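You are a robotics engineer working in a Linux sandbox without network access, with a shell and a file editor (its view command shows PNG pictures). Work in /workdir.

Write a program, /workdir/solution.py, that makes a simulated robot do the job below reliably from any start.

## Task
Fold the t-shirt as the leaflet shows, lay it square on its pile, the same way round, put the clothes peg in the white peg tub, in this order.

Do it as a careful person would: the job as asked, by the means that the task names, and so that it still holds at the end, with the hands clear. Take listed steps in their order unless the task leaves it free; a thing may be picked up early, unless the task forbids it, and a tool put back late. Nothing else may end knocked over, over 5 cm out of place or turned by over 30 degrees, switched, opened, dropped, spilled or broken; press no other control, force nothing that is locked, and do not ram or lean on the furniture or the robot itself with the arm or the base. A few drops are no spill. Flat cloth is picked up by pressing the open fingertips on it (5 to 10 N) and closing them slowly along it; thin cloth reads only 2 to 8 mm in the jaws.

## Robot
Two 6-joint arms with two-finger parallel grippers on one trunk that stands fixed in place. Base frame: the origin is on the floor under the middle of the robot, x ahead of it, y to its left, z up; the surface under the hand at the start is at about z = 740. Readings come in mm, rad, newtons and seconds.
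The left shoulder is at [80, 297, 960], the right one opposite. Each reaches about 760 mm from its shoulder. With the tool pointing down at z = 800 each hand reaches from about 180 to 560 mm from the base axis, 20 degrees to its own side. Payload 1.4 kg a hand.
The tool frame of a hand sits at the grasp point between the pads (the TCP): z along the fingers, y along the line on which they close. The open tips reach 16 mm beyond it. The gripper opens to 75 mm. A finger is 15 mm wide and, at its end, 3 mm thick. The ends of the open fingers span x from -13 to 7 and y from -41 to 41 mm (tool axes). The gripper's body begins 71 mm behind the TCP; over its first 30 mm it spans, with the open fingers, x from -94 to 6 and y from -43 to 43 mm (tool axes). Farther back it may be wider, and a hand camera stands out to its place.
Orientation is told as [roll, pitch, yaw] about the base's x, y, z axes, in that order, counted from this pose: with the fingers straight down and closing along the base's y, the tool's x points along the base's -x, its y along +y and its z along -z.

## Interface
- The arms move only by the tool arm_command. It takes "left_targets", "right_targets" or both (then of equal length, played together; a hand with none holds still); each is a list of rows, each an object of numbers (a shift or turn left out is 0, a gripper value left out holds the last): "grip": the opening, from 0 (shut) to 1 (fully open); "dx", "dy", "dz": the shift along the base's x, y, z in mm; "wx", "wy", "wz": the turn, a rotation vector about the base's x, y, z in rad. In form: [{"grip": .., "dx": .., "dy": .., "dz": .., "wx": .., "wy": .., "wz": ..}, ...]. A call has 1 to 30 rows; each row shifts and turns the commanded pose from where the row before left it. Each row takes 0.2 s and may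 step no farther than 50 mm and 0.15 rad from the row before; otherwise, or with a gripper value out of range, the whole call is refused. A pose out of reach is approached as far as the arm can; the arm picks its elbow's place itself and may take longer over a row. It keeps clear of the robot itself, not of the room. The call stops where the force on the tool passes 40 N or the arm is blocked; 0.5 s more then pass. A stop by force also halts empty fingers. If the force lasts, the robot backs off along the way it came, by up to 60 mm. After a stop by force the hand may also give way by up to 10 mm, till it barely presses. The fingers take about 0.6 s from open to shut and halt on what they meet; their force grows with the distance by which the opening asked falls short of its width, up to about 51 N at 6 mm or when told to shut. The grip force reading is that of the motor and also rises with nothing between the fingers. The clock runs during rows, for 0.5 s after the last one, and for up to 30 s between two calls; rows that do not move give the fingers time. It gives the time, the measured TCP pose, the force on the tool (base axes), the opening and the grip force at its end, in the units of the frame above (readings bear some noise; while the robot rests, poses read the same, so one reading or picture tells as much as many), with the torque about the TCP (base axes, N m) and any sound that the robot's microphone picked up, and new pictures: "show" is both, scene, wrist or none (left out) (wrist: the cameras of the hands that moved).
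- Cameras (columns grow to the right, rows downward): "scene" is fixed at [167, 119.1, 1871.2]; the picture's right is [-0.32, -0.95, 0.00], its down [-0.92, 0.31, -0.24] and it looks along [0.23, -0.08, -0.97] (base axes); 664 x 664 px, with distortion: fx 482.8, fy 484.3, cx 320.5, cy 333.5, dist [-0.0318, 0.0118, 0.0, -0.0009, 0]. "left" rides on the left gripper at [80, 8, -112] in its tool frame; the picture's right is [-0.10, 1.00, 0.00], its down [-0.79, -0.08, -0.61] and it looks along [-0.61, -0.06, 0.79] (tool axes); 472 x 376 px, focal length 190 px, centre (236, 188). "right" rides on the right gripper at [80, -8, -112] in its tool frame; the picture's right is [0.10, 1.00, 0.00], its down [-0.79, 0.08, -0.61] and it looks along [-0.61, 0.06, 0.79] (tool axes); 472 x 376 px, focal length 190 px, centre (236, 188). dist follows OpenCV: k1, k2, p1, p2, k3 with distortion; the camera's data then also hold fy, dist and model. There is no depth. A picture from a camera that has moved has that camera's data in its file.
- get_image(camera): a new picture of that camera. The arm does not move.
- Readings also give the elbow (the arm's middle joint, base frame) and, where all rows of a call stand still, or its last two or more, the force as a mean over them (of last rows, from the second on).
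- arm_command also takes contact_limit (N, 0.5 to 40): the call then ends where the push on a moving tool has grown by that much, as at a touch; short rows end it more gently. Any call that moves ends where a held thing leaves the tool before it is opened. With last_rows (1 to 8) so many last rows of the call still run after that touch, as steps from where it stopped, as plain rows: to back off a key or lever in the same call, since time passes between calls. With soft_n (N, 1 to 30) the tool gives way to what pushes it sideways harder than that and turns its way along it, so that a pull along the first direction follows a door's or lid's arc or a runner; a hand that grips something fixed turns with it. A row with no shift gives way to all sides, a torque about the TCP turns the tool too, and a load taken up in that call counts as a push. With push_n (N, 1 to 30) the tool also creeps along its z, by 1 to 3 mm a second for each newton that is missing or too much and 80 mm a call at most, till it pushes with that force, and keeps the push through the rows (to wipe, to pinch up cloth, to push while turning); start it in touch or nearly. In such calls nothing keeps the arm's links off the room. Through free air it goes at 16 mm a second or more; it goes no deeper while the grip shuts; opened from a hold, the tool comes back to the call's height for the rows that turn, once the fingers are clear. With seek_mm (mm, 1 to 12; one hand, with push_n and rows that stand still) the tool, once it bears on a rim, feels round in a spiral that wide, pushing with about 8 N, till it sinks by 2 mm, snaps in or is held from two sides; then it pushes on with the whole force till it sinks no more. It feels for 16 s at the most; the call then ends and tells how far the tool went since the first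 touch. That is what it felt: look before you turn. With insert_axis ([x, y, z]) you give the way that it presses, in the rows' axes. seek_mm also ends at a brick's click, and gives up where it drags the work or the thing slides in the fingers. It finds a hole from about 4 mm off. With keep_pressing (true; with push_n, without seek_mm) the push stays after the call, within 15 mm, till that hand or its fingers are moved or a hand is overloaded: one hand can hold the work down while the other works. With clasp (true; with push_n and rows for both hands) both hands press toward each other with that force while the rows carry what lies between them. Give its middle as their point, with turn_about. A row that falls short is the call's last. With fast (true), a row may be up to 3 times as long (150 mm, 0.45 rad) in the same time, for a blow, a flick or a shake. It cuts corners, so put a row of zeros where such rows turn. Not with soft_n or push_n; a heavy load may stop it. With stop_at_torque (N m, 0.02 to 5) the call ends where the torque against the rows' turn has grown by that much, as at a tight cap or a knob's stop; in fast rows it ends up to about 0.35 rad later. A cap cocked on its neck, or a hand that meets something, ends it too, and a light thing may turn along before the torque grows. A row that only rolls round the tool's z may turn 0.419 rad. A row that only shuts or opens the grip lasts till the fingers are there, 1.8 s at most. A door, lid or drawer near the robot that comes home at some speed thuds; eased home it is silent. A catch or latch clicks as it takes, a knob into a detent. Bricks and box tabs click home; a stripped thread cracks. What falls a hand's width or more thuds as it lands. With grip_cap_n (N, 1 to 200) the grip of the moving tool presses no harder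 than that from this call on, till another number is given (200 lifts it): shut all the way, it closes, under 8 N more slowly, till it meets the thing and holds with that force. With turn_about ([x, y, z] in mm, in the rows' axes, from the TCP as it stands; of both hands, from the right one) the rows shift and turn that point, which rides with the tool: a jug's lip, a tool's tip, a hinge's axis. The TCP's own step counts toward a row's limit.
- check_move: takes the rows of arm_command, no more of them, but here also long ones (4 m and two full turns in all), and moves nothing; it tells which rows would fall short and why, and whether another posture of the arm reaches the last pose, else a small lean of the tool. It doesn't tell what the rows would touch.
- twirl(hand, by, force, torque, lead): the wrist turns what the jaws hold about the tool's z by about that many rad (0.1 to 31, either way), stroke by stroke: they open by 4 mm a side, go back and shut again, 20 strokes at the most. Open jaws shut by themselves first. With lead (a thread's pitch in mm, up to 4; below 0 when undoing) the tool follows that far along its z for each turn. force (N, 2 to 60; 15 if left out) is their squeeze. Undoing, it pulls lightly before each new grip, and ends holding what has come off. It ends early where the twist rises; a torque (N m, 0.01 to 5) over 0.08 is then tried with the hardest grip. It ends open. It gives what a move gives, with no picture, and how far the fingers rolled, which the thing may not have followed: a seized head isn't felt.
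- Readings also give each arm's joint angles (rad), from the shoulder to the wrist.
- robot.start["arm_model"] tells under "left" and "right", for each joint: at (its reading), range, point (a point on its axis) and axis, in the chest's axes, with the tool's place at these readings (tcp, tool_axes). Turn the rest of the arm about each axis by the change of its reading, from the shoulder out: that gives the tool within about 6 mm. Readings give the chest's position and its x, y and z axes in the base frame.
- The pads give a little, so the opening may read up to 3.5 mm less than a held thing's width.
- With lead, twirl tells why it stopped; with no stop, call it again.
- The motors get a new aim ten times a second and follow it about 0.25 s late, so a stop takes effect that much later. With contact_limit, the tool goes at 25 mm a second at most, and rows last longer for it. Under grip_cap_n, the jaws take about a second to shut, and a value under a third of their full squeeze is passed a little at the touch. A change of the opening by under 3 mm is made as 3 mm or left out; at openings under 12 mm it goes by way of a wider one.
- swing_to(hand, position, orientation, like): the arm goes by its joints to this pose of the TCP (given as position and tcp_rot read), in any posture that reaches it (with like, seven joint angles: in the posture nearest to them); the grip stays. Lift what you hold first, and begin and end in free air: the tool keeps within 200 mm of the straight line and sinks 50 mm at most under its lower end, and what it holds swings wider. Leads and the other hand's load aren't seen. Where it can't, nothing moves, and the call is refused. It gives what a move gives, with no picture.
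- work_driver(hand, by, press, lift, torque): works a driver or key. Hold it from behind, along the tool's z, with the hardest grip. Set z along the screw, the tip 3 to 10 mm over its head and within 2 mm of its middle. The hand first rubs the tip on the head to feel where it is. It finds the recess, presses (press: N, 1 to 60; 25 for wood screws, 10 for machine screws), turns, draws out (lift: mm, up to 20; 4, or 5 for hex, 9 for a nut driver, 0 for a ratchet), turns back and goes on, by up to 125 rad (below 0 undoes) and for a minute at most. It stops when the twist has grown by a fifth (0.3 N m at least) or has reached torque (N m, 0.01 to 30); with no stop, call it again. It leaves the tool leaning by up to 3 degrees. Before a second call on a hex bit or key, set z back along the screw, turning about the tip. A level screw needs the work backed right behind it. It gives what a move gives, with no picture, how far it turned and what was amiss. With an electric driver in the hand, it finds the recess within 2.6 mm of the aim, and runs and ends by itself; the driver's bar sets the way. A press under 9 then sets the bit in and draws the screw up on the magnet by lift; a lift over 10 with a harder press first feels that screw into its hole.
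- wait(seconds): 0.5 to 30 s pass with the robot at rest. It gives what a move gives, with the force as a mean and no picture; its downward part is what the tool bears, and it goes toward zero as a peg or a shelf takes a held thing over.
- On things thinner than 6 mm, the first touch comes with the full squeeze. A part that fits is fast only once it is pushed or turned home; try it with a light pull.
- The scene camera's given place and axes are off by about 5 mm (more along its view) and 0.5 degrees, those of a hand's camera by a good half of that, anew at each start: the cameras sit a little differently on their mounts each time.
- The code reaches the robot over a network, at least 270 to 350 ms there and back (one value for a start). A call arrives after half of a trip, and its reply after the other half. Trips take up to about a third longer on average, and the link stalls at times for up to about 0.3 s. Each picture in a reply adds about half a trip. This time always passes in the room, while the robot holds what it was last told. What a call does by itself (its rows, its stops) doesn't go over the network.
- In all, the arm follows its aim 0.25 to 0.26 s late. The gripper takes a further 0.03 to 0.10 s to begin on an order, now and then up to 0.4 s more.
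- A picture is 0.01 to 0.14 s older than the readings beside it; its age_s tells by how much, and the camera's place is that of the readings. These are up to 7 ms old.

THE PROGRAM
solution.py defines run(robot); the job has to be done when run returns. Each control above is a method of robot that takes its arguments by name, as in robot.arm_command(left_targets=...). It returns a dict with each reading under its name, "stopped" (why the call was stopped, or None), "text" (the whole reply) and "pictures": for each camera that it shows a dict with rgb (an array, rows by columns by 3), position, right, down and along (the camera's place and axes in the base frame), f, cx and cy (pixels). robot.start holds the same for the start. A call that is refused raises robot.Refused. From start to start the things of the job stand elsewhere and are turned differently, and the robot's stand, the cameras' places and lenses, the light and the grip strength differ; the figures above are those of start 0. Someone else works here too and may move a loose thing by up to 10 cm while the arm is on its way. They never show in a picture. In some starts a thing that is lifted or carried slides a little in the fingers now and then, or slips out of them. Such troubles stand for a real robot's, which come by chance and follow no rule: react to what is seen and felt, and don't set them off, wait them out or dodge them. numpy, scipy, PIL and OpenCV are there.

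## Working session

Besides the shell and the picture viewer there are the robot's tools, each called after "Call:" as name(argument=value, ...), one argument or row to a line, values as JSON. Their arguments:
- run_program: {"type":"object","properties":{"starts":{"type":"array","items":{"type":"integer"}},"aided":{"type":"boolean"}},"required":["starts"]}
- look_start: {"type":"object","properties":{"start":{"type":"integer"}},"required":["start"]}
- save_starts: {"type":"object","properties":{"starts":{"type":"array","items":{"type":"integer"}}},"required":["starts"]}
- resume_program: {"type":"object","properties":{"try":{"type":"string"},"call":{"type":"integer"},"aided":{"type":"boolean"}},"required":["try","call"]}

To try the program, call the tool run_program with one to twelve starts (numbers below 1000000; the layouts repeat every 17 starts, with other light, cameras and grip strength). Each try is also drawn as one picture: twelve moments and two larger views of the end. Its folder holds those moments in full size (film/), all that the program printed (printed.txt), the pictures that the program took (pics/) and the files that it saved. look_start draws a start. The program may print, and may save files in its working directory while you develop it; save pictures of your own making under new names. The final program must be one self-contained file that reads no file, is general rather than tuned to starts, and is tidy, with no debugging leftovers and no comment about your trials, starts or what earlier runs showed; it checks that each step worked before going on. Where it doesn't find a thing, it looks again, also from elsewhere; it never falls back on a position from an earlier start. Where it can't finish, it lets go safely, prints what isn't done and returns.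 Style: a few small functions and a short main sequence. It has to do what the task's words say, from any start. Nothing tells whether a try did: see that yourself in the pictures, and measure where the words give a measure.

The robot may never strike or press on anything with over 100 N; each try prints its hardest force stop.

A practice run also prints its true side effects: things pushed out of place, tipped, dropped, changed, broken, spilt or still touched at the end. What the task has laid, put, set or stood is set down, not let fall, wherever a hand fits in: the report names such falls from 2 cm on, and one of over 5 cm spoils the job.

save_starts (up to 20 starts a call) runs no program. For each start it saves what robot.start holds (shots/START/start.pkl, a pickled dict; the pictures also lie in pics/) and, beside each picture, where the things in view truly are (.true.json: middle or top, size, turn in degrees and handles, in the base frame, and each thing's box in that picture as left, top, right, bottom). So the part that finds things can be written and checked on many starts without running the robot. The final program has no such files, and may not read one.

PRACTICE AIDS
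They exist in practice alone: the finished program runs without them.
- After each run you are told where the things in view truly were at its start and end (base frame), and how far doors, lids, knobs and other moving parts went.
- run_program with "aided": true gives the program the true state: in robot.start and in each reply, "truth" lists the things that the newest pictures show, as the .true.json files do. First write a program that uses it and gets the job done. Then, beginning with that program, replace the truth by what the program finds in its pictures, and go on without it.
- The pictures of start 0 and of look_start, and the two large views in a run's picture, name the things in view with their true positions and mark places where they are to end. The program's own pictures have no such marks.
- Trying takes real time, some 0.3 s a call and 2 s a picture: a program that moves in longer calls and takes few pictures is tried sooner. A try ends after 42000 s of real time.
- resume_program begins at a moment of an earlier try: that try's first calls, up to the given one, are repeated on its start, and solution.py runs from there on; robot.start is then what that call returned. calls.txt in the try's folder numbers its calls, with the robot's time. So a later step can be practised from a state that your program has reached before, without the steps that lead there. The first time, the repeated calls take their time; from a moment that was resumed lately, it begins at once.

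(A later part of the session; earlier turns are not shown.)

```bash
cd /workdir; cat src/c_shirt.py
```

```text
# ---------------------------------------------------------------- folding

def flip_in(body, arm, shirt, fold, lying, point, out, bite, peak, least, lift=0):
    """Pinch a point of the shirt's edge, whose part lies in the given frame, and turn it over the fold line."""
    inner, inward = point - bite * out, -arm.side * shirt.axes[1]
    place = lying.world(inner)
    end = at(shirt.world((inner[0], arm.side * (2 * fold + 8) - inner[1])), TABLE + 12 + lift)
    first, last = lying.heading + bearing(out) - arm.side * 90, shirt.heading - bearing(out) + arm.side * 90
    tilt = arm.tilt_for([end + at(30 * inward, 10)], last, least)
    start = arm.tilt_for([at(lying.world(point), height) for height in (CLOTH, CLOTH + 60)], first, max(least, tilt - 20))
    put_aside(body, *(other for other in body.arms if other is not arm))
    pinch(body, {arm: (place, out @ lying.axes, hand_axes(first, start))}, bite + 4)
    body.move({arm: arch(arm, end, hand_axes(last, max(tilt, start - 10)), peak * (abs(inner[1]) - fold))}, step=40, settle=True)
    held = arm.holds(0.8)
    let_go(body, {arm: inward}, 25, 26 if lift else 30, 15 if lift else 12)
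    return held


def find_sleeve(body, arm, shirt):
    """The frame in which the pattern's sleeve lies on the real one, which the first flip has drawn along."""
    side = arm.side
    guess = Frame(Frame(shirt.world((305, side * 225)), shirt.heading + side * 10).world((-340, -side * 245)), shirt.heading + side * 10)
    outline = outline_of(look(body, {arm: (at(shirt.world((330, side * 225)), TABLE + 170), 0, -5)}))
    return refit(guess, (SLEEVE * [1, side])[::side], outline)[0]


def fold_side(body, arm, shirt, fold):
    """Turn one side in along v = fold: first by its lower edge, then by the cuff of its sleeve."""
    mirror = np.array([1, arm.side])
    edge = (shirt, (60, 182) * mirror, (0, 1) * mirror)
    cuff = ((376, 281) - 35 * unit(32)) * mirror, unit(122) * mirror
    if not (any(flip_in(body, arm, shirt, fold, *edge, bite, 0.7, -25) for bite in (36, 40, 44))
            and any(flip_in(body, arm, shirt, fold - 3 + arm.side, find_sleeve(body, arm, shirt), *cuff, bite, 0.8, 0, 6 * (arm.side < 0))
                    for bite in (35, 39, 43))):
        raise Trouble(f'the {arm.name} side of the t-shirt could not be picked up')


def measure_strip(body, strip, length=480):
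    """The middle and size of the shirt with both sides in."""
    views = [view for u, tilt in ((-150, -12), (min(90, 520 - strip.origin[0]), -8), (-130, -16))
             for view in look_at(body, strip, u, tilt=tilt)]
    strip, size, seen = fit_box(strip, (length, WIDTH), outline_of(views, 16))
    if seen < 0.4 or abs(size[1] - WIDTH) > 35:
        raise Trouble('the sides of the t-shirt did not stay in')
    return strip, size


def fold_sides(body, shirt):
    """Sides and sleeves in; the second fold makes up for where the first has come to lie."""
    fold_side(body, body.left, shirt, WIDTH / 2 - 1)
    views = look_at(body, shirt, 90, tilt=-12) + look_at(body, shirt, 330)
    shirt, _ = refit(shirt, SHIRT[len(HALF_SHIRT) - 5:], outline_of(views))
    places, facing = outline_of(views, 12)
    across = shirt.local(places)[facing @ shirt.axes[1] > 0.8, 1]
    edge = np.median(np.r_[WIDTH / 2, across[np.abs(across - WIDTH / 2) < 35]])
    fold_side(body, body.right, shirt, np.clip(WIDTH - 1 - edge, WIDTH / 2 - 6, WIDTH / 2 + 6))
    return measure_strip(body, Frame(shirt.world((240, 0)), shirt.heading))


def make_room(body, strip, size):
    """Slide the strip to where both hands can work at its hem."""
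    hem = strip.world((-size[0] / 2, 0))
    shift = np.array([max(285 - hem[0], 0), min(10 - hem[1], -15)])
    if shift[0] < 10 and shift[1] > -25:
        return strip, size
    aims = {}
    for arm in body.arms:
        tip, heading = at(strip.world((40, arm.side * 78)), TABLE + 5), -arm.side * 35
        aims[arm] = Goal(tip, hand_axes(heading, arm.tilt_for([tip + at(shift, 0), tip + 60 * UP], heading, 20)), 0.25)
    hover(body, aims, TABLE + 18)
    body.move({arm: [aim, Goal(push=4), Goal(push=4), Goal(aim.tip + at(shift, 0), push=4), Goal(push=4),
                     Goal(aim.tip + at(shift, 15)), Goal(aim.tip + at(shift, 55))] for arm, aim in aims.items()}, step=18)
    return measure_strip(body, Frame(strip.origin + shift, strip.heading), size[0])


def pinch_end(body, end, corners, bite, lean, thickness):
    """Pinch both corners of an end, deeper each time, till the jaws hold that much cloth; tells how deep.

    The end's frame points into the cloth; corners gives each hand its v, its heading from that frame's, and its tilt.
    """
    body.travel({arm: Goal(at(end.world((50, 1.3 * v)), TABLE + 150), hand_axes(end.heading + heading, tilt))
                 for arm, (v, heading, tilt) in corners.items()})
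    empty, bites = body.arms, {}
    for more, share in (0, 1), (4, 0.7), (8, 1), (4, 0.3):
        bites.update({arm: bite + more for arm in empty})
        spots = {arm: (end.world((bites[arm], v)), -end.axes[0], hand_axes(end.heading + heading, tilt, -np.sign(heading) * share * lean))
                 for arm, (v, heading, tilt) in corners.items() if arm in empty}
        pinch(body, spots, bite + 7 + thickness / 4 + 1.5 * more, thickness)
        body.move({arm: [Goal(arm.goal.tip + 10 * UP), Goal()] for arm in empty})
        empty = [arm for arm in empty if not arm.holds(0.8 if more else 2.4)]
        if not empty:
            return bites
        let_go(body, {arm: -end.axes[0] for arm in empty}, 0, 30, 14)
    raise Trouble('the end of the t-shirt could not be picked up')


def holding(arm, frame, u, v, height, tilt, lean):
    """The goal of a hand that holds the hem at its side of a frame's middle line, with the nearer finger leaned down."""
    return Goal(at(frame.world((u, arm.side * v)), TABLE + height), hand_axes(frame.heading - arm.side * 90, tilt, arm.side * lean))


def fold_hem(body, strip, size):
    """Hem up to the collar.  Lifting the hem draws the collar nearer, so it is looked for on the way."""
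    hem, v = Frame(strip.world((-size[0] / 2, 0)), strip.heading), size[1] / 2 - 26
    tilts = {arm: 28 - arm.side * max(hem.origin[1] / 7, -12) for arm in body.arms}
    bites = pinch_end(body, hem, {arm: (arm.side * v, -arm.side * 90, tilts[arm]) for arm in body.arms}, 28, 9, 2)
    back, v = 200 - hem.origin[0], v + 7
    way = (28, 60, 7), (back + 45, 170, 8), (back, 240, 15), (back + 90, 215, 8), (back + 180, 150, 0)
    body.move({arm: [holding(arm, hem, u, v, height, tilts[arm], lean) for u, height, lean in way] for arm in body.arms},
              step=38, show='wrist', settle=True)
    outline = outline_of(body.views())
    neck, seen = max((refit(Frame(hem.world((-drawn, 0)), hem.heading), NECK, outline) for drawn in (110, 150, 190, 230, 270)),
                     key=lambda fit: fit[1])
    if seen < 0.3 or not all(arm.holds(0.8) for arm in body.arms):
        raise Trouble('the hem could not be brought up to the collar')
    top = Frame(neck.world((490, 0)), hem.heading + np.degrees(hem.local(neck.world((490, 0)))[1] / 400))
    ways = {}
    for arm, bite in bites.items():
        lean = next((lean for lean in range(-15, 45, 5) if arm.reaches(*holding(arm, top, 35 - bite, v, 34, tilts[arm], lean)[:2])), 45)
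        ways[arm] = [holding(arm, top, -bite - ahead, v, height, tilts[arm], lean) for ahead, height in ((35, 74), (0, 24))]
    body.move(ways, step=26, settle=True)
    let_go(body, {arm: top.axes[0] for arm in body.arms}, 35)
    return Frame(top.world((-120, 0)), top.heading)


# ---------------------------------------------------------------- from the table to the pile

def measure_pack(body, pack, spread=15):
    """The middle and size of the folded shirt on the table."""
    views = look_at(body, Frame(pack.origin, 0), -70, tilt=-12)
    for u, tilt, enough in (40, -8, 0.6), (-10, -12, 0.6), (90, -8, 0):
        views += look_at(body, Frame(pack.origin, 0), u, tilt=tilt)
        guess, score = spot(views, View.cloth_votes, box(240, WIDTH), pack.heading + np.arange(-spread, spread + 1, 5),
                            pack.origin[0] + [-110, 110], pack.origin[1] + [-110, 110], [TABLE + 8])
        found, size, seen = fit_box(guess, (240, WIDTH), outline_of(views, 18))
        if score > 0.6 and seen >= enough:
            return found, np.array([np.clip(size[0], 224, 242), size[1]])
    raise Trouble('the folded t-shirt was not found')


def swivel(body, pack, target):
    """Press on the middle of the pack and turn it to the target, a little too far at first since it trails the hand."""
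    arm = take_turn(body, pack.origin)
    angle = target.heading - pack.heading
    angle += np.sign(angle) * (22 if abs(angle) > 90 else 12)
    first = bearing(pack.origin - arm.base) - angle / 2
    start, finish = at(pack.origin, TABLE + 8), at(target.origin, TABLE + 8)
    hover(body, {arm: Goal(start, hand_axes(first, 0), 1.0)}, TABLE + 28)
    body.move({arm: [Goal(start), Goal(push=1.5), Goal(push=3)]}, step=14)
    way = [Goal(start + share * (finish - start), hand_axes(first + share * angle, 0), push=3) for share in (0.25, 0.5, 0.75, 1)]
    untwist = Goal(axes=hand_axes(first + angle - np.sign(angle) * 8, 0), push=3)
    body.move({arm: way + [untwist, Goal(finish + 12 * UP), Goal(finish + 90 * UP)]}, step=42)


def turn_round(body, pack):
    """Turn the pack on the table till its collar end is nearest, so that it lies the right way round once turned over."""
    y = min(15, pack.origin[1] + 90)
    target = Frame((365, y), -19 + y / 8)
    swivel(body, Frame(pack.origin, pack.heading - 180), target)
    for again in True, True, False:
        pack, size = measure_pack(body, target, 45)
        if abs(pack.heading - target.heading) < 15 and np.linalg.norm(pack.origin - target.origin) < 45:
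            return pack, size
        if again:
            swivel(body, pack, target)
    raise Trouble('the folded t-shirt could not be turned round')


def pile_in(views):
    pile, score = spot(views, View.cloth_votes, box(*PILE_SIZE), range(-30, 31, 5), (250, 500), (230, 640), [PILE - 8])
    return pile if score > 0.4 else None


def print_in(views, pile, u, height):
    """The frame of the chest print, four rings round a bar, on a shirt that lies at that height on the pile."""
    rings = [[(0, 0)] + [corner + radius * unit(bearing(-corner) + angle) for radius in (21.5, 17.5) for angle in range(0, 361, 15)]
             for corner in box(53, 55)]
    shape, (x, y) = np.vstack(rings + [(0, 0), box(26, 20)[[0, 1, 2, 3, 0]]]), pile.world((u, 0))
    found, score = spot(views, View.print_votes, shape, pile.heading + np.arange(-18, 19, 2), (x - 50, x + 50), (y - 45, y + 45), [height], 1.5)
    return found if score > 0.27 else None


def over_pile(body, pile, top):
    """Two pictures of the pile from the left hand."""
    put_aside(body, body.right)
    return [view for u in (-45, 75) for view in look(body, {body.left: (at(pile.world((u, 0)), top + 215), 0, -8)})]


def find_pile(body):
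    """The frame of the pile's top, with u toward the collar: its outline gives the heading, the print on it the place."""
    for places, tolerance in ([(290, 400), (300, 300)], 12), ([(300, 510), (400, 400), (240, 380)], 25):
        pile = search(body, 'the pile', pile_in, places)
        views = over_pile(body, pile, PILE)
        pile, size, _ = fit_box(pile, PILE_SIZE, outline_of(views, 6, PILE - 12))
        printed = print_in(views[:1], pile, PILE_PRINT[0], PILE)
        if printed is not None and np.abs(np.r_[size - PILE_SIZE, pile.local(printed.origin) - PILE_PRINT]).max() < tolerance + 3:
            return Frame(Frame(printed.origin, pile.heading + 1).world(-PILE_PRINT), pile.heading + 1)
    raise Trouble('no pile with its collars away from the robot was found')


def offsets(views, pile):
    """By its print: how far beyond its place the shirt lies, how far its collar is to the left, and how it is turned."""
    printed = print_in(views, pile, -10, PILE + 26)
    if printed is None:
        return None
    (u, v), angle = pile.local(printed.origin), printed.heading - pile.heading
    return u - LAID_PRINT, v + 90 * np.radians(angle) + 3, angle


def stretched(arm, tip, heading, tilt, lean):
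    """The goal at a place, with the hand turned toward the line of the arm no more than its reach needs.

    High up the hand leans, which only bends the cloth in its jaws; low down there is room for a tilt alone.
    """
    line, high = bearing(tip[:2] - arm.base), np.clip((tip[2] - PILE - 20) / 140, 0, 1)
    wanted = np.array([heading, tilt, lean])
    utmost = (1 - high) * np.array([line, 72, lean]) + high * np.array([heading, line - heading + 90, -100])
    for share in np.linspace(0, 1, 16):
        goal = Goal(tip, hand_axes(*wanted + share ** np.array([3, 2, 1]) * (utmost - wanted)))
        if arm.reaches(*goal[:2], 0.7):
            break
    return goal


def hand_at(arm, frame, tip, lean):
    """The goal of a hand that holds the pack's fold.  Close to the robot the fingers point toward it, to keep the wrist off it."""
    across = arm.side * tip[1] < -130                      # a hand far over on the other side cannot turn back so far
    heading = 90 + (max(frame.heading, 0) if across else frame.heading)
    tip = np.r_[max(tip[0], NEAREST), tip[1:]]
    return stretched(arm, tip, heading, FOLD_TILT[arm.name], lean + 0.8 * max(UPRIGHT[arm.name] - tip[0], 0))


def carrying(arm, frame, v, middle, lean, skew=(0, 0)):
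    """The goal of a hand v beside the middle between the hands; skew is the left hand's lead in u and z."""
    u, aside, height = middle + arm.side * np.array([skew[0] / 2, v, skew[1] / 2])
    return hand_at(arm, frame, at(frame.world((u, aside)), height), lean)


def carry(body, frame, v, steps, **options):
    body.move({arm: [carrying(arm, frame, v, *step) for step in steps] for arm in body.arms}, **options)
    if not all(arm.holds(0.8) for arm in body.arms):
        raise Trouble('the t-shirt slipped out of the fingers')


def lift_pack(body, pack, size):
    """Lift the pack by the corners of its fold; tells half the distance between the hands, and the length that hangs."""
    fold, v = Frame(pack.world((size[0] / 2, 0)), pack.heading + 180), size[1] / 2 - 18
    bites = pinch_end(body, fold, {arm: (-arm.side * v, -90, FOLD_TILT[arm.name]) for arm in body.arms}, 34, 0, 24)
    span = size[0] - np.mean(list(bites.values()))
    way = (8, TABLE + 50, 0), (40, TABLE + 130, -5), (85, TABLE + 205, -20), (95, PILE + span + 42, -35)
    carry(body, pack, v + 4, [((span - size[0] / 2 - back, 0, height), lean) for back, height, lean in way])
    return v + 4, span


def way_down(body, pile, v, span, farther, lift):
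    """Steps from hanging over the pile's far edge to lying on it all but for the fold.  Lifting the left hand swings the collar left."""
    for short in range(0, 41, 2):                          # the far edge may be beyond the right hand
        over, aside = (111 + farther, 0) + short * unit(208)
        if body.right.reaches(*carrying(body.right, pile, v, (over, aside, PILE + span + 12), -35)[:2], 0.46):
            break
    near, hang = 119 + farther - span, 3 + lift + (12 * (short > 0) - aside) / 1.2
    return [((over + back * (near - over), (1 - back) * aside, PILE + up * span), 41 * back - 35, (-back * (5 + lift / 2), (1 - back) * hang))
            for back, up in ((0.02, 1.21), (0, 1.02), (0.06, 0.88), (0.38, 0.67), (0.68, 0.455), (0.88, 0.26))]


def lay_on_pile(body, pile, v, span):
    """Lay the hanging pack on the pile from the far edge on, which turns it over; it is taken up again if it lands askew."""
    farther, lift = 0, 0
    for tolerance in 12, 16, None:
        way = way_down(body, pile, v, span, farther, lift)
        carry(body, pile, v, way[:1], settle=True)
        carry(body, pile, v, way[1:], step=30, settle=True, show='wrist')
        beyond, aside, _ = offsets([view for view in body.views() if view.arm is body.left], pile) or (15, 0, 0)
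        if tolerance is None or max(-beyond, abs(aside)) < tolerance:
            break
        carry(body, pile, v, way[-2::-1], step=30)
        farther, lift = farther + max(8 - beyond, 0), np.clip(lift - aside / 1.3, -30, 30)
    pull_square(body, pile, v, max(beyond, 0), aside)


def pull_square(body, pile, v, beyond, aside):
    """Draw the shirt to its place by the fold, and let go.  The collar swings toward the hand that draws more."""
    left, right = (pile.local(arm.tip)[0] for arm in body.arms)
    middle, skew = (left + right) / 2, np.clip(left - right + 0.75 * (aside - 3.5), -18, 10)
    room = min(pile.world((middle + side * skew / 2, side * v))[0] for side in (1, -1)) - NEAREST - 12
    pull = min(beyond + 5, room)
    for share, height in (0.7, 28), (1, 14):
        carry(body, pile, v, [((middle - share * pull, 0, PILE + height), 6, (skew, 0))], step=12, settle=True)
    let_go(body, {arm: -pile.axes[0] for arm in body.arms}, 16, 26, 20, lambda arm, tip: hand_at(arm, pile, tip, 6))
```

```bash
cd /workdir; cat src/d_peg.py src/e_main.py; cat dev/h2.py dev/x10.py dev/build.py dev/ed.py dev/dr.sh
```

```text
# ---------------------------------------------------------------- the peg

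def peg_in(views, height=TABLE + 9):
    """The frame of the peg, along its length: a slim red patch that is not part of an orange one."""
    xs, ys = np.arange(150, 700, 1.5), np.arange(-600, 660, 1.5)
    for view in views:
        red, fiery = (np.uint8(view.sample(mask, grid(xs, ys, height)) > 0.5) for mask in (view.red(), view.fiery()))
        count, labels = cv2.connectedComponents(cv2.dilate(red, np.ones((7, 7), np.uint8)))
        for label in range(1, count):
            rows, columns = np.nonzero(red * (labels == label))
            if len(rows) > max(150, 0.77 * fiery[labels == label].sum()):
                places = np.c_[xs[rows], ys[columns]]
                peg = Frame(places.mean(0), bearing(np.linalg.eigh(np.cov(places.T))[1][:, 1]))
                low, high = np.percentile(peg.local(places), [1, 99], axis=0)
                if 42 < high[0] - low[0] < 100 and 10 < high[1] - low[1] < 42:
                    return Frame(peg.world(((low[0] + high[0]) / 2, 0)), peg.heading)
    return None


def area_of(frame, length, width, height):
    places = grid(np.arange(-length / 2, length / 2, 3), np.arange(-width / 2, width / 2, 3), height)
    places[..., :2] = frame.world(places[..., :2])
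    return places


def tub_in(views):
    """The frame of the white tub, along its length.  Unlike glare, it has walls that are darker than its floor."""
    shape, heights = box(125, 85), [TABLE + 4, TABLE + 31]
    tub, _ = spot(views, View.white_votes, shape, range(0, 180, 10), (250, 690), (100, 650), heights)
    tub, score = spot(views, View.white_votes, shape, tub.heading + np.arange(-9, 10, 3),
                      tub.origin[0] + np.array([-12, 12]), tub.origin[1] + np.array([-12, 12]), heights, 2.0)
    places = area_of(tub, 125, 85, TABLE + 31)
    light = np.concatenate([view.sample(view.rgb.sum(-1), places)[view.sample(view.white(), places) > 0.5] for view in views])
    return tub if score > 0.52 and np.percentile(light, 8) < 0.8 * np.percentile(light, 92) else None


def white_around(view, peg):
    """Whether the peg lies within the tub, which then shows on all its sides."""
    corners = box(96, 42)
    sides = peg.world(np.linspace(corners, np.roll(corners, 1, 0), 20))
    return view.sample(view.white(), np.dstack([sides, np.full(sides.shape[:2], TABLE + 9)])).mean(0).min() > 0.45


def pose_along(arm, thing, height):
    """The goal over a thing with the jaws across its length, leaning no more than the arm needs to reach it and to keep off the robot."""
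    outward = bearing(thing.origin - arm.base)
    off = (thing.heading - outward + 90) % 180 - 90
    sideways = abs(off) > 40
    for slope in np.arange(np.clip(0.35 * (thing.origin[0] - 295), -12 if sideways else -27, 0), 41, 3):
        axes = hand_axes(outward + off, slope * (not sideways), -np.sign(off) * slope * sideways)
        if all(arm.reaches(at(thing.origin, height + above), axes) for above in (0, 60)):
            break
    return Goal(at(thing.origin, height), axes)


def pick_peg(body, peg):
    """Grip the peg with the nearer hand; tells that hand, or None if the peg is not in it."""
    arm = take_turn(body, peg.origin)
    aim = pose_along(arm, peg, TABLE + 5)
    body.travel({arm: Goal(aim.tip + 110 * UP, aim.axes, 0.65)}, show='wrist', settle=True)
    for height, show in (45, 'wrist'), (16, 'none'):
        peg = peg_in(body.views())
        if peg is None or np.linalg.norm(peg.origin - aim.tip[:2]) > 25:
            return None
        aim = pose_along(arm, peg, TABLE + 5)
        body.move({arm: [Goal(aim.tip + (height + 12) * UP, aim.axes), Goal(aim.tip + height * UP)]}, step=20, show=show, settle=True)
    body.move({arm: [aim]}, step=8, settle=True)
    body.move({arm: [Goal(grip=0.0), Goal(), Goal(), Goal()]}, grip_cap_n=25)
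    body.move({arm: [Goal(aim.tip + 50 * UP)]}, step=20)
    if arm.holds(8):
        return arm
    body.move({arm: [Goal(grip=0.65), Goal(aim.tip + 110 * UP)]})
    return None


def bring(body, arm, aim, clear):
    """Carry the peg at the clear height, and look down from just over the aim; tells whether it is still in the hand."""
    body.travel({arm: Goal(at(aim.tip, clear), aim.axes)}, clear, settle=True)
    if arm.holds(8):
        body.move({arm: [Goal(aim.tip + 58 * UP, aim.axes), Goal(aim.tip + 48 * UP)]}, step=20, show='wrist', settle=True)
    if not arm.holds(8):
        body.move({arm: [Goal(grip=1.0)]})
    return arm.grip == 0


def set_down(body, arm, aim):
    """Lower the peg till it rests, let go and back off."""
    body.move({arm: [Goal(aim.tip + 30 * UP, aim.axes), Goal(aim.tip + 16 * UP)]}, step=14, settle=True)
    body.move({arm: [aim, Goal(push=1.0), Goal(push=1.0)]}, step=8)
    body.move({arm: [Goal(None, None, (arm.width + 14) / 75), Goal(), Goal(aim.tip - 45 * aim.axes[:, 2]), Goal(aim.tip + 110 * UP)]}, step=20)


def put_on_table(body, arm):
    """Set the peg down where both hands reach it."""
    aim = pose_along(arm, Frame(HANDOVER, 0), TABLE + 5)
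    if bring(body, arm, aim, TABLE + 70):
        set_down(body, arm, aim)


def find_tub(body):
    """The tub's frame, from close by if what the hand holds does not hide it."""
    tub = search(body, 'the peg tub', tub_in, [(420, 390), (440, 270), (400, 510), (330, 380), (440, 150)])
    close = tub_in(look_down(body, short_of(body, tub.origin), 225))
    return tub if close is None else close


def tub_below(view, tub):
    """Whether white shows where the tub should be, and hardly any table."""
    places = area_of(tub, 101, 67, TABLE + 20)
    white, table = ((view.sample(mask, places) > 0.5).sum() for mask in (view.white(), view.table()))
    return white > 60 and white > 4 * table


def put_in_tub(body, tub):
    """Set the peg down in the tub, once a look from right above shows the tub in its place; tells that place."""
    arm = body.left
    for _ in range(3):
        aim = pose_along(arm, tub, TABLE + 8)
        if not bring(body, arm, aim, TABLE + 110):
            return tub
        if tub_below(body.views()[0], tub):
            set_down(body, arm, aim)
            return tub
        tub = find_tub(body)
    raise Trouble('the peg tub does not stay in its place')


def stow_peg(body):
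    """Put the peg in the tub, looking for it anew after each move.  The right hand sets it down where the left can take it."""
    places = [(340, -260), (320, -60), (300, -400), (320, 120), (450, 380), (480, -200), (480, 40), (280, 280)]
    tub = find_tub(body)
    for _ in range(8):
        peg = search(body, 'the clothes peg', peg_in, places)
        view = body.views()[0]
        if white_around(view, peg) or (np.all(np.abs(tub.local(peg.origin)) < (35, 28)) and tub_below(view, tub)):
            return
        arm = pick_peg(body, peg)
        if arm is body.right:
            put_on_table(body, arm)
        elif arm is body.left:
            tub = put_in_tub(body, tub)
        places.insert(0, short_of(body, (arm or body.nearer(peg.origin)).tip[:2]))
    raise Trouble('the clothes peg could not be put in the tub')


# ---------------------------------------------------------------- the job

def check_laid(body, pile):
    """Look at the pile again, and tell if the shirt does not lie square on it."""
    views = over_pile(body, pile, PILE + 20)
    found = offsets(views[:1], pile) or offsets(views[1:], pile)
    if found is None:
        raise Trouble('the t-shirt does not lie face up on its pile')
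    if np.abs(found[:2]).max() > 22:
        print('Not done: the t-shirt lies on its pile, but not square.')


def finish(body):
    """Set down whatever the hands still hold, let go, and take them clear."""
    for arm in body.arms:
        if arm.holds(12):
            put_on_table(body, arm)
    full = [arm for arm in body.arms if arm.holds(0.8)]
    if full:
        body.move({arm: [Goal(at(arm.tip, (PILE if arm.tip[1] > 180 else TABLE) + 30))] for arm in full}, step=25)
        body.move({arm: [Goal(grip=0.5), Goal(), Goal(arm.tip + 80 * UP)] for arm in full})
    put_aside(body, *body.arms)


def run(robot):
    body = Body(robot)
    left_to_do = ['fold the t-shirt', 'lay it on its pile', 'put the peg in the tub']
    try:
        strip, size = fold_sides(body, survey(body))
        pack, _ = measure_pack(body, fold_hem(body, *make_room(body, strip, size)))
        left_to_do.pop(0)
        pack, size = turn_round(body, pack)
        pile = find_pile(body)
        lay_on_pile(body, pile, *lift_pack(body, pack, size))
        check_laid(body, pile)
        left_to_do.pop(0)
        stow_peg(body)
    except (Trouble, robot.Refused) as trouble:
        print(f'Not done: {", ".join(left_to_do)} ({trouble}).')
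    finish(body)
def wrap(name, after=None, before=None):
    f = globals()[name]
    def g(*a, **k):
        if before: before(*a, **k)
        r = f(*a, **k)
        if after: after(r, *a, **k)
        return r
    globals()[name] = g
def truth_of(body, word):
    for rep in [e['rep'] for e in LOG[::-1]] + [body.robot.start]:
        t = [t for t in rep.get('truth', []) if word in t['name']]
        if t: return max(t, key=lambda t: (t.get('centre') or t['top'])[2])
def tell(body):
    t = true_shirt(body.reply)
    if t: print('   truth', [np.array(t[k]).astype(int).tolist() for k in ('corners', 'top_z', 'neck', 'own_corners') if k in t])
FAKE = lambda body: type(body.robot).__name__ == 'Fake'
def _survey(shirt, body):
    global CONV, BODY, SHIRT0
    SHIRT0 = shirt; BODY = body; t0 = true_shirt(body.robot.start); print('shirt', shirt.origin, shirt.heading); note('shirt0', (shirt.origin, shirt.heading))
    if t0: T = Frame((t0['own_corners'][0][0], t0['neck'][1]), 0); CONV = lambda p: shirt.world(T.local(p))
wrap('survey', _survey)
def _found(word):
    def f(r, views, *a):
        t = truth_of(BODY, word)
        print('   see', word, r and (r.origin, round(r.heading, 1)), 'true', t and (CONV(t.get('centre') or t['top']), t['yaw']))
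    return f
wrap('peg_in', _found('clothes')); wrap('tub_in', _found('peg tub')); wrap('pile_in', _found('folded'))
def _pile(r, body):
    t = truth_of(body, 'folded'); print('   pile', r.origin, round(r.heading, 1), 'true', t and (CONV(t['centre']), t['yaw'] + 90)); note('pilefit', (r.origin, r.heading, None))
wrap('find_pile', _pile)
def _off(r, *a): print('   offsets', r and np.array(r)); note('offsets', r)
wrap('offsets', _off)
wrap('fit_box', lambda r, *a: print('     box', r[0].origin, round(r[0].heading, 1), r[1], r[2]))
def _strip(r, body, *a): print('   strip', r[0].origin, round(r[0].heading, 1), r[1]); note('strip', (r[0].origin, r[0].heading, r[1]))
wrap('measure_strip', _strip)
def _pack(r, body, *a): print('   pack', r[0].origin, round(r[0].heading, 1), r[1]); note('pack', (r[0].origin, r[0].heading, r[1])); tell(body)
wrap('measure_pack', _pack)
wrap('tub_below', lambda r, *a: print('   tub_below', r)); wrap('white_around', lambda r, *a: print('   white_around', r))
_spot = spot
def spot(*a, **k):
    r = _spot(*a, **k); print('     spot', a[1].__name__, r[0].origin, r[0].heading, round(r[1], 2)); return r
PILES = {0: (339, 411, 2), 1: (363, 326, 14), 2: (323, 381, -10), 3: (375, 496, -2), 4: (363, 389, 7), 5: (316, 416, -3), 6: (309, 500, 2), 7: (374, 308, 1), 8: (383, 349, 2),
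         9: (369, 339, 6), 10: (319, 402, 4), 11: (378, 400, 2), 12: (360, 295, 8), 13: (378, 459, -2), 14: (333, 454, 9), 15: (316, 404, -7), 16: (359, 338, 7)}
WATCH = set()
_inner = Body.move
def _watched(self, ways, step=36.0, show='none', settle=False, **options):
    who = sys._getframe(1).f_code.co_name
    if show == 'none' and who in WATCH: show = 'both'
    _logged.who = who
    return _inner(self, ways, step, show, settle, **options)
Body.move = _watched
def on_pile(body, pile, tag):
    put_aside(body, body.right)
    body.travel({body.left: Goal(np.array([330., 60, 1000]), hand_axes(-45, 0), 1.0)}, 950, show='scene', settle=True)
    t = truth_of(body, 'folded'); true = Frame(CONV(t['centre']), t['yaw'] + 90 + SHIRT0.heading) if t and t['centre'][2] > 760 else pile
    note('pile', (true.origin, true.heading)); note('tag', tag); s = true_shirt(body.reply)
    if 'corners' in s:
        c = true.local([CONV(p) for p in s['corners']]); print('   on pile', tag, 'middle', c.mean(0), 'corners', c.round().ravel(), 'top', s['top_z'], 'neck', true.local(CONV(s['neck'])), 'fit', true.local(pile.origin))
    else: print('   on pile', s)
_run = run
def run(robot):
    aided = 'truth' in robot.start
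    if type(robot).__name__ == 'Fake':
        wrap('measure_strip', before=lambda b, s, *a: stage(b, s, -242, 242, 98))
        wrap('measure_pack', before=lambda b, s, *a: stage(b, s, -118, 118, 98))
        wrap('fold_hem', before=lambda b, s, *a: b.robot.paint([Frame(s.world((-242 - 188, 0)), 0).world(np.r_[NECK, [(250, -100), (250, 100)]])]))
        wrap('lay_on_pile', lambda r, b, *a: b.robot.paint([]))
        globals()['check_laid'] = lambda *a: None
    if aided:
        wrap('pull_square', lambda *a: WATCH.clear(), lambda *a: WATCH.update({'carry', 'let_go'}))
        wrap('check_laid', lambda r, b, p: on_pile(b, p, 'laid'))
    _run(robot)
"build.py [experiment] : writes solution.py from src (+ harness + experiment)"
import sys,glob,pickle,os
s=''.join(open(f).read() for f in sorted(glob.glob('/workdir/src/[a-z]_*.py')))
if len(sys.argv)>1:
    s+=open('/workdir/dev/harness.py').read()
    cams={int(os.path.basename(d)):[round(float(x),1) for x in pickle.load(open(d+'/start.pkl','rb'))['pictures']['scene']['position']] for d in glob.glob('/workdir/shots/*')}
    s+=f'CAMS = {{k: np.array(v) for k, v in {cams}.items()}}\n'+''.join(open(f'/workdir/dev/{a}.py').read() for a in sys.argv[1:])
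open('/workdir/solution.py','w').write(s)
def sub(f,a,b):
    s=open(f).read(); assert s.count(a)==1,(f,a,s.count(a)); open(f,'w').write(s.replace(a,b))
def cut(f,a,z,b):
    s=open(f).read(); i=s.index(a); j=s.index(z,i) if z else len(s); open(f,'w').write(s[:i]+b+s[j:])
#!/bin/bash
python /workdir/dev/dry.py "$@" 2>&1 | awk '/==|!!!|short|   q|REFUSED|Error|Trace|pack|strip|File|not done/{print;next} {split($0,a,"miss \\[");split(a[2],b,"]");n=split(b[1],c," ");m=0;for(i=1;i<=n;i++){v=c[i]<0?-c[i]:c[i];if(v>m)m=v}; if(m>6&&$2!="pinch"&&$2!="scoop"&&$2!="shove")print}' | cut -c1-170
```

```bash
cd /workdir; cat dev/harness.py; ls runs | tail -30; ls runs/021*107*/ | head -20
```

```text
# ================================================================ DEV HARNESS
import pickle, time, sys
np.set_printoptions(precision=1, suppress=True, linewidth=170)
LOG = []
_print = print
def print(*a):
    if 'DRY' in sys.argv[0].upper(): _print(*a); return
    with open('log.txt', 'a') as f: _print(*a, file=f)
_move = Body.move
def _logged(self, ways, step=36.0, show='none', settle=False, **options):
    who = getattr(_logged, 'who', None) or sys._getframe(1).f_code.co_name
    ok = _move(self, ways, step, show, settle, **options)
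    r = self.reply
    LOG.append(dict(who=who, ok=ok, t=r['t'], T=time.time(), moved=[a.name for a in ways],
                    arms={a.name: dict(q=a.q, order=a.order, aim=a.aim, lag=a.lag, slack=a.slack, tip=a.tip, axes=a.axes, goal=tuple(a.goal), error=a.error) for a in self.arms},
                    scene_error=self.scene_error, rep={k: v for k, v in r.items() if k != 'pictures'},
                    pics={c: {k: v for k, v in p.items() if k != 'rgb'} for c, p in r['pictures'].items()}))
    for a in ways:
        print(f"{len(LOG):3d} {who[:9]:9s} t={r['t']:.1f} T={time.time()%1e5:.0f} {a.name[0]} tip", a.tip, 'miss', a.tip - a.goal.tip, 'F', r[a.name + '_contact_force'], 'w', a.width, a.squeeze, '' if ok else 'NOT OK')
    odd = [l for l in r['text'].split('\n') if any(w in l for w in ('stopped', 'reach', 'leant', 'sound', 'struck', 'thud'))]
    if odd: print('    !!', ' | '.join(odd)[:400])
    pickle.dump(LOG, open('log.pkl', 'wb'))
    return ok
Body.move = _logged
def note(k, v):
    LOG[-1].setdefault('notes', {})[k] = v; pickle.dump(LOG, open('log.pkl', 'wb'))
def true_shirt(reply):
    return ([t for t in reply.get('truth', []) if 'club' in t['name']] or [t for e in LOG[::-1] for t in e['rep'].get('truth', []) if 'club' in t['name']] or [None])[0]
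def which(robot):
    p = np.array(robot.start['pictures']['scene']['position'])
    return min(CAMS, key=lambda k: np.abs(CAMS[k] - p).sum())
def stage(body, frame, u0, u1, w=104):
    if type(body.robot).__name__ == 'Fake':
        body.robot.paint([frame.world([(u0, -w), (u1, -w), (u1, w), (u0, w)])])
        true_shirt(body.robot.start)['neck'] = list(frame.world((u1, 0)))
019_start28
019_start29
019_start30
019_start31
019_start32
019_start36
020_start18
020_start22
020_start29
020_start30
020_start36
020_start40
020_start51
020_start54
020_start58
020_start62
020_start65
020_start67
021_start103
021_start104
021_start105
021_start107
021_start108
021_start109
021_start110
021_start112
021_start114
021_start115
021_start116
021_start117
calls.txt
film
film.png
log.pkl
log.txt
pics
printed.txt
solution.py
```

```bash
cd /workdir; for s in 107 117; do head -c 5000 runs/021*_$s/log.txt 2>/dev/null || head -c 5000 runs/021*$s*/log.txt; echo ======; done
```

```text
     spot cloth_votes [175.  25.] 0 0.78
  1 travel    t=2.5 T=33110 l tip [394.9 194.9 947.5] miss [-0.8  2.2 -2.5] F [-5.8, 3.0, -2.4] w 75.0 0.1 
  1 travel    t=2.5 T=33110 r tip [ 396.4 -130.5  947.5] miss [-0.5 -3.2 -2.5] F [-8.5, -3.8, -4.7] w 75.0 0.1 
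  2 travel    t=6.2 T=33124 l tip [335.4 220.8 904.7] miss [ 3.9 -1.7  4.7] F [6.0, -2.3, 1.3] w 75.0 0.0 
  2 travel    t=6.2 T=33124 r tip [ 334.2 -155.3  904. ] miss [2.3 2.2 4. ] F [6.1, 2.4, 2.0] w 75.0 0.1 
  3 travel    t=10.7 T=33137 l tip [273.  209.6 889.4] miss [-1.9 -1.8 -0.6] F [-7.5, 0.4, -1.8] w 75.0 0.1 
  3 travel    t=10.7 T=33137 r tip [ 275.5 -147.4  889.8] miss [ 0.2  1.2 -0.2] F [-7.7, -3.3, -0.7] w 75.0 0.1 
  4 travel    t=14.1 T=33149 l tip [455.3 253.3 941.8] miss [1.  1.5 1.8] F [-11.3, 0.9, -4.2] w 75.0 0.1 
  4 travel    t=14.1 T=33149 r tip [ 448.7 -189.2  941.2] miss [-6.2 -1.   1.2] F [-10.5, -3.5, -3.4] w 75.0 0.1 
  5 travel    t=17.7 T=33161 l tip [515.5 183.5 873.4] miss [-2.4 -2.8 -6.6] F [9.6, -2.3, -0.4] w 75.0 0.0 
  5 travel    t=17.7 T=33161 r tip [ 523.6 -112.3  877. ] miss [ 3.2  1.3 -3. ] F [7.9, 3.6, 0.7] w 75.0 0.0 
shirt [171.3  33. ] 0.6020140392392104
  6 travel    t=22.4 T=33175 r tip [ 248.3 -471.4 1001.5] miss [-1.7 -1.4  1.5] F [4.2, -2.4, 4.0] w 75.0 0.0 
  7 travel    t=25.2 T=33183 l tip [231.  200.9 842.9] miss [ 1.5  1.3 -0.1] F [4.8, -0.5, -1.3] w 39.5 0.1 
  8 hover     t=27.2 T=33189 l tip [228.3 200.3 788.5] miss [-1.2  0.8  0.5] F [0.8, 0.4, 3.0] w 39.5 0.2 
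  9 hover     t=28.9 T=33195 l tip [229.1 200.1 775.3] miss [-0.4  0.5  0.3] F [0.0, 0.5, 3.0] w 39.5 0.1 
 10 pinch     t=32.9 T=33443 l tip [221.1 185.8 748.8] miss [-8.6  6.2  6.5] F [-4.0, 4.6, 9.7] w 3.9 18.8 
 11 flip_in   t=36.3 T=33700 l tip [227.6  92.4 754.5] miss [-3.   3.8  2.5] F [-4.5, 5.0, 4.9] w 3.9 19.3 
 12 let_go    t=39.0 T=33870 l tip [237.2  41.7 832.4] miss [ 6.1 -6.9  0.4] F [0.1, 2.5, -2.2] w 29.7 0.0 
 13 travel    t=42.5 T=33886 l tip [499.3 265.6 909.9] miss [ 0.4  4.2 -0.1] F [-13.8, 0.4, -3.6] w 74.5 0.0 
 14 travel    t=45.4 T=33894 l tip [481.3 252.3 841.4] miss [-0.  -5.  -1.6] F [9.4, -0.8, -0.1] w 38.9 0.1 
 15 hover     t=47.4 T=33901 l tip [485.6 251.9 786.1] miss [ 4.3 -5.4 -1.9] F [-0.7, -0.7, 2.8] w 38.9 0.0 
 16 hover     t=49.0 T=33906 l tip [481.2 258.9 775.2] miss [-0.1  1.6  0.2] F [1.3, -1.6, 1.9] w 38.9 0.2 
 17 pinch     t=52.9 T=34076 l tip [488.4 249.5 744.2] miss [-7.8  4.9  1.8] F [-9.5, 3.3, 9.4] w 2.0 59.1 
 18 flip_in   t=58.5 T=34430 l tip [537.4  -1.6 754.4] miss [ 0.9 -2.6  2.4] F [-11.4, 7.1, 2.1] w 2.0 58.7 
 19 let_go    t=61.2 T=34531 l tip [545.9 -46.9 842.2] miss [ 9.  -7.9 10.2] F [1.2, -0.2, -1.6] w 29.7 0.0 
 20 travel    t=64.9 T=34541 l tip [258.1 169.8 950.2] miss [-1.7  0.9  0.2] F [4.8, -2.9, 1.7] w 74.5 0.0 
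 20 travel    t=64.9 T=34541 r tip [263.7 -95.9 947.3] miss [ 1.   5.2 -2.7] F [-5.4, -5.0, -2.9] w 75.0 0.1 
 21 travel    t=68.5 T=34551 l tip [504.7 167.5 947.3] miss [ 4.9 -3.9 -2.7] F [-12.4, 4.1, -4.1] w 74.5 0.0 
 21 travel    t=68.5 T=34551 r tip [ 503.9 -100.3  956.1] miss [ 1.3 -1.7  6.1] F [-9.0, -3.0, -3.7] w 75.0 0.1 
 22 travel    t=72.3 T=34561 l tip [ 246.8  466.4 1001.7] miss [-3.2 -3.6  1.7] F [4.5, 2.9, 3.2] w 74.5 0.0 
 23 travel    t=75.0 T=34568 r tip [ 229.2 -129.4  840.2] miss [ 0.9 -3.2 -2.8] F [6.3, 1.8, -2.1] w 39.8 0.0 
 24 hover     t=77.1 T=34574 r tip [ 224.1 -130.1  784.8] miss [-4.3 -3.9 -3.2] F [0.4, -0.2, 3.6] w 39.8 0.1 
 25 hover     t=78.7 T=34578 r tip [ 228.3 -127.4  775.1] miss [-0.1 -1.2  0.1] F [1.6, 0.5, 3.2] w 39.8 0.0 
 26 pinch     t=82.7 T=34686 r tip [ 238.2 -110.2  733. ] miss [10.1 -4.  -9.4] F [-3.7, -5.6, 2.4] w 0.0 0.1 
 27 flip_in   t=86.2 T=34743 r tip [233.7 -27.  753.6] miss [6.3 2.3 1.6] F [-4.8, -6.3, 3.2] w 0.0 0.1 
 28 let_go    t=88.8 T=34753 r tip [234.1  19.7 835.6] miss [7.1 8.9 3.6] F [0.6, -1.3, -2.0] w 30.0 0.2 
 29 travel    t=90.7 T=34759 r tip [ 227.3 -124.5  846.5] miss [-1.1 -0.3  3.5] F [4.4, 3.3, -0.5] w 44.0 0.1 
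 30 hover     t=92.7 T=34765 r tip [ 226. -127.  787.] miss [-2.3 -2.8 -1. ] F [0.7, 1.6, 2.7] w 44.0 0.1 
 31 hover     t=94.3 T=34771 r tip [ 228.2 -124.2  774.8] miss [-0.1  0.1 -0.2] F [1.0, -0.2, 2.8] w 44.0 0.1 
 32 pinch     t=98.4 T=34885 r tip [ 232.4 -105.9  733. ] miss [ 4.3 -3.6 -9.4] F [-3.9, -4.9, 2.1] w 0.0 45.4 
 33 flip_in   t=101.9 T=34945 r tip [228.3 -31.8 752.2] miss [0.9 1.4 0.2] F [-3.6, -4.7, 2.1] w 0.0 45.1 
 34 let_go    t=104.5 T=34951 r tip [233.3  14.1 834.1] miss [6.3 7.3 2.1] F [0.3, -1.0, -2.9] w 29.7 0.1 
 35 travel    t=106.4 T=34958 r tip [ 228.4 -119.4  847.5] miss [0.  2.8 4.5] F [5.3, 2.4, -0.1] w 47.6 0.2 
 36 hover     t=108.4 T=34963 r tip [ 229.  -121.6  788.2] miss [0.6 0.7 0.2] F [0.4, 0.0, 3.0] w 47.6 0.0 
 37 hover     t=110.0 T=34967 r tip [ 228.1 -122.3  774.1] miss [-0.3 -0.1 -0.9] F [1.4, 1.3, 2.1] w 47.6 0.0 
 38 pinch     t=114.3 T=35105 r tip [ 229.6 -104.6  732.9] miss [ 1.5 -6.4 -9.4] F [-3.3, -4.5, 3.4] w 0.0 45.2 
 39 ======
     spot cloth_votes [160.  50.] 0 0.71
  1 travel    t=2.6 T=33078 l tip [399.4 185.4 949.2] miss [-0.7 -0.3 -0.8] F [-7.1, 2.5, -2.6] w 75.1 0.1 
  1 travel    t=2.6 T=33078 r tip [ 398.3 -135.5  950.7] miss [-0.4 -1.2  0.7] F [-8.1, -3.2, -4.7] w 75.1 0.0 
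  2 travel    t=6.3 T=33088 l tip [334.9 212.3 902.6] miss [ 1.3 -0.5  2.6] F [4.5, -2.3, 1.1] w 75.1 0.2 
  2 travel    t=6.3 T=33088 r tip [ 331.6 -166.7  901.8] miss [2.3 0.5 1.8] F [5.7, 2.7, 2.6] w 75.1 0.1 
  3 travel    t=10.8 T=33101 l tip [275.4 203.8 887.2] miss [-0.   0.7 -2.8] F [-6.2, 0.3, -0.9] w 75.1 0.2 
  3 travel    t=10.8 T=33101 r tip [ 269.9 -156.1  887.8] miss [-1.2  0.8 -2.2] F [-7.5, -1.0, -0.5] w 75.1 0.1 
  4 travel    t=14.3 T=33112 l tip [453.4 243.4 946. ] miss [-2.6  2.1  6. ] F [-9.7, 0.2, -3.7] w 75.1 0.0 
  4 travel    t=14.3 T=33112 r tip [ 449.8 -198.9  939.6] miss [-0.5 -0.2 -0.4] F [-10.8, -0.2, -3.3] w 75.1 0.1 
  5 travel    t=18.1 T=33124 l tip [519.7 170.5 871.6] miss [-2.3 -0.7 -8.4] F [9.5, -1.6, 0.3] w 75.1 0.0 
  5 travel    t=18.1 T=33124 r tip [ 518.3 -130.4  877.4] miss [-0.4 -1.5 -2.6] F [9.4, 2.3, -0.2] w 75.1 0.1 
shirt [171.   25.4] -0.6576311189982146
  6 travel    t=22.8 T=33138 r tip [ 249.6 -468.4 1004.7] miss [-0.4  1.6  4.7] F [3.5, -3.1, 3.3] w 75.1 0.0 
  7 travel    t=25.6 T=33147 l tip [238.  190.2 843.1] miss [ 5.2 -0.5  0.1] F [5.4, -0.4, -1.7] w 39.6 0.0 
  8 hover     t=27.7 T=33154 l tip [233.7 189.6 787.2] miss [ 0.8 -1.1 -0.8] F [1.8, 0.7, 3.1] w 39.6 0.0 
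  9 hover     t=29.3 T=33158 l tip [232.6 190.8 775.2] miss [-0.2  0.1  0.2] F [0.4, 0.2, 2.3] w 39.6 0.1 
 10 pinch     t=33.4 T=33400 l tip [228.4 176.7 745.1] miss [-4.2  6.   2.7] F [-2.2, 3.3, 6.2] w 2.6 57.1 
 11 flip_in   t=37.0 T=33682 l tip [232.2  81.4 753.6] miss [0.6 1.7 1.6] F [-3.5, 4.0, 3.7] w 2.6 57.3 
 12 let_go    t=39.7 T=33840 l tip [239.5  29.8 831.5] miss [ 8.4 -9.9 -0.5] F [1.7, 1.5, -1.1] w 29.6 0.0 
 13 travel    t=43.3 T=33850 l tip [508.2 247.9 911.1] miss [4.6 1.3 1.1] F [-13.0, 2.2, -3.7] w 74.4 0.1 
 14 travel    t=46.2 T=33859 l tip [490.9 239.  840.9] miss [-3.4 -2.4 -2.1] F [12.0, -0.7, -0.9] w 38.9 0.0 
 15 hover     t=48.3 T=33864 l tip [495.  238.8 791.9] miss [ 0.6 -2.6  3.9] F [-0.5, -0.1, 3.0] w 38.9 0.0 
 16 hover     t=50.0 T=33869 l tip [492.8 240.7 775. ] miss [-1.5 -0.7 -0. ] F [-1.2, -1.0, 2.6] w 38.9 0.0 
 17 pinch     t=53.9 T=34032 l tip [499.4 232.8 741.6] miss [-9.2  4.8 -0.8] F [-8.6, 3.0, 11.1] w 4.4 12.8 
 18 flip_in   t=59.5 T=34406 l tip [531.8 -10.3 749.1] miss [-3.6  4.2 -2.9] F [-8.1, 7.1, 3.4] w 4.1 11.9 
 19 let_go    t=62.2 T=34547 l tip [541.4 -63.  834.2] miss [ 6.5 -8.5  2.2] F [1.2, -0.7, -3.0] w 30.3 0.0 
 20 travel    t=65.7 T=34569 l tip [265.4 156.4 953.3] miss [ 2.9 -2.9  3.3] F [4.1, -3.2, 1.2] w 74.7 0.0 
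 20 travel    t=65.7 T=34569 r tip [ 260.9 -106.   949.4] miss [ 1.5  4.7 -0.6] F [-4.4, -3.8, -2.8] w 75.1 0.1 
 21 travel    t=69.1 T=34579 l tip [503.7 155.2 943.5] miss [ 1.2 -1.4 -6.5] F [-11.8, 2.8, -5.0] w 74.7 0.1 
 21 travel    t=69.1 T=34579 r tip [ 500.3 -117.1  952.9] miss [ 0.9 -3.8  2.9] F [-10.7, -3.7, -4.2] w 75.1 0.1 
 22 travel    t=72.9 T=34590 l tip [ 249.1  471.2 1002.3] miss [-0.9  1.2  2.3] F [3.6, 3.7, 3.0] w 74.7 0.0 
 23 travel    t=75.8 T=34598 r tip [ 225.9 -137.4  844.8] miss [ 0.1 -3.4  1.8] F [5.7, 1.3, -0.9] w 39.6 0.1 
 24 hover     t=77.8 T=34603 r tip [ 223.1 -135.9  787.6] miss [-2.7 -1.9 -0.4] F [1.3, -0.2, 2.8] w 39.6 0.1 
 25 hover     t=79.4 T=34608 r tip [ 225.6 -134.2  774.2] miss [-0.3 -0.2 -0.8] F [0.7, 0.5, 1.9] w 39.6 0.0 
 26 pinch     t=83.5 T=34699 r tip [ 229.2 -122.4  735.1] miss [ 2.7 -8.4 -7.2] F [-3.1, -3.8, 2.2] w 0.0 39.6 
 27 flip_in   t=87.0 T=34718 r tip [229.9 -35.1 752.6] miss [ 0.9 -0.4  0.6] F [-4.4, -4.6, 1.5] w 0.0 39.9 
 28 let_go    t=89.7 T=34727 r tip [235.    9.7 835.5] miss [4.6 4.4 3.5] F [0.4, -1.7, -1.7] w 30.0 0.1 
 29 travel    t=91.7 T=34733 r tip [ 228.4 -129.5  846.5] miss [2.5 2.5 3.5] F [5.5, 3.3, -0.4] w 44.0 0.0 
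 30 hover     t=93.8 T=34739 r tip [ 225.4 -131.5  786.9] miss [-0.5  0.5 -1.1] F [-0.7, 0.6, 3.1] w 44.0 0.1 
 31 hover     t=95.5 T=34744 r tip [ 226.9 -130.7  775. ] miss [1.  1.3 0. ] F [-0.7, 0.1, 3.1] w 44.0 0.0 
 32 pinch     t=99.5 T=34843 r tip [ 230.1 -116.4  735.1] miss [ 3.5 -6.4 -7.2] F [-3.6, -4.1, 2.6] w 0.0 43.4 
 33 flip_in   t=103.0 T=34868 r tip [230.7 -39.2 752.6] miss [ 1.8 -0.5  0.6] F [-4.2, -5.2, 2.5] w 0.0 43.3 
 34 let_go    t=105.6 T=34877 r tip [235.2   7.2 837. ] miss [5.  5.9 5. ] F [0.1, -1.1, -1.1] w 30.0 0.0 
 35 travel    t=107.6 T=34882 r tip [ 223.4 -131.6  844.7] miss [-2.5 -1.6  1.7] F [4.7, 2.7, -0.6] w 48.1 0.0 
 36 hover     t=109.7 T=34888 r tip [ 223.5 -133.8  786.6] miss [-2.5 -3.8 -1.4] F [0.4, 1.1, 2.8] w 48.1 0.1 
 37 hover     t=111.4 T=34892 r tip [ 226.7 -130.1  776.1] miss [ 0.8 -0.1  1.1] F [0.7, -1.5, 2.9] w 48.1 0.1 
 38 pinch     t=115.7 T=35011 r tip [ 230.5 -111.2  733.7] miss [ 3.8 -5.2 -8.6] F [-3.7, -4.2, 2.7] ======
```

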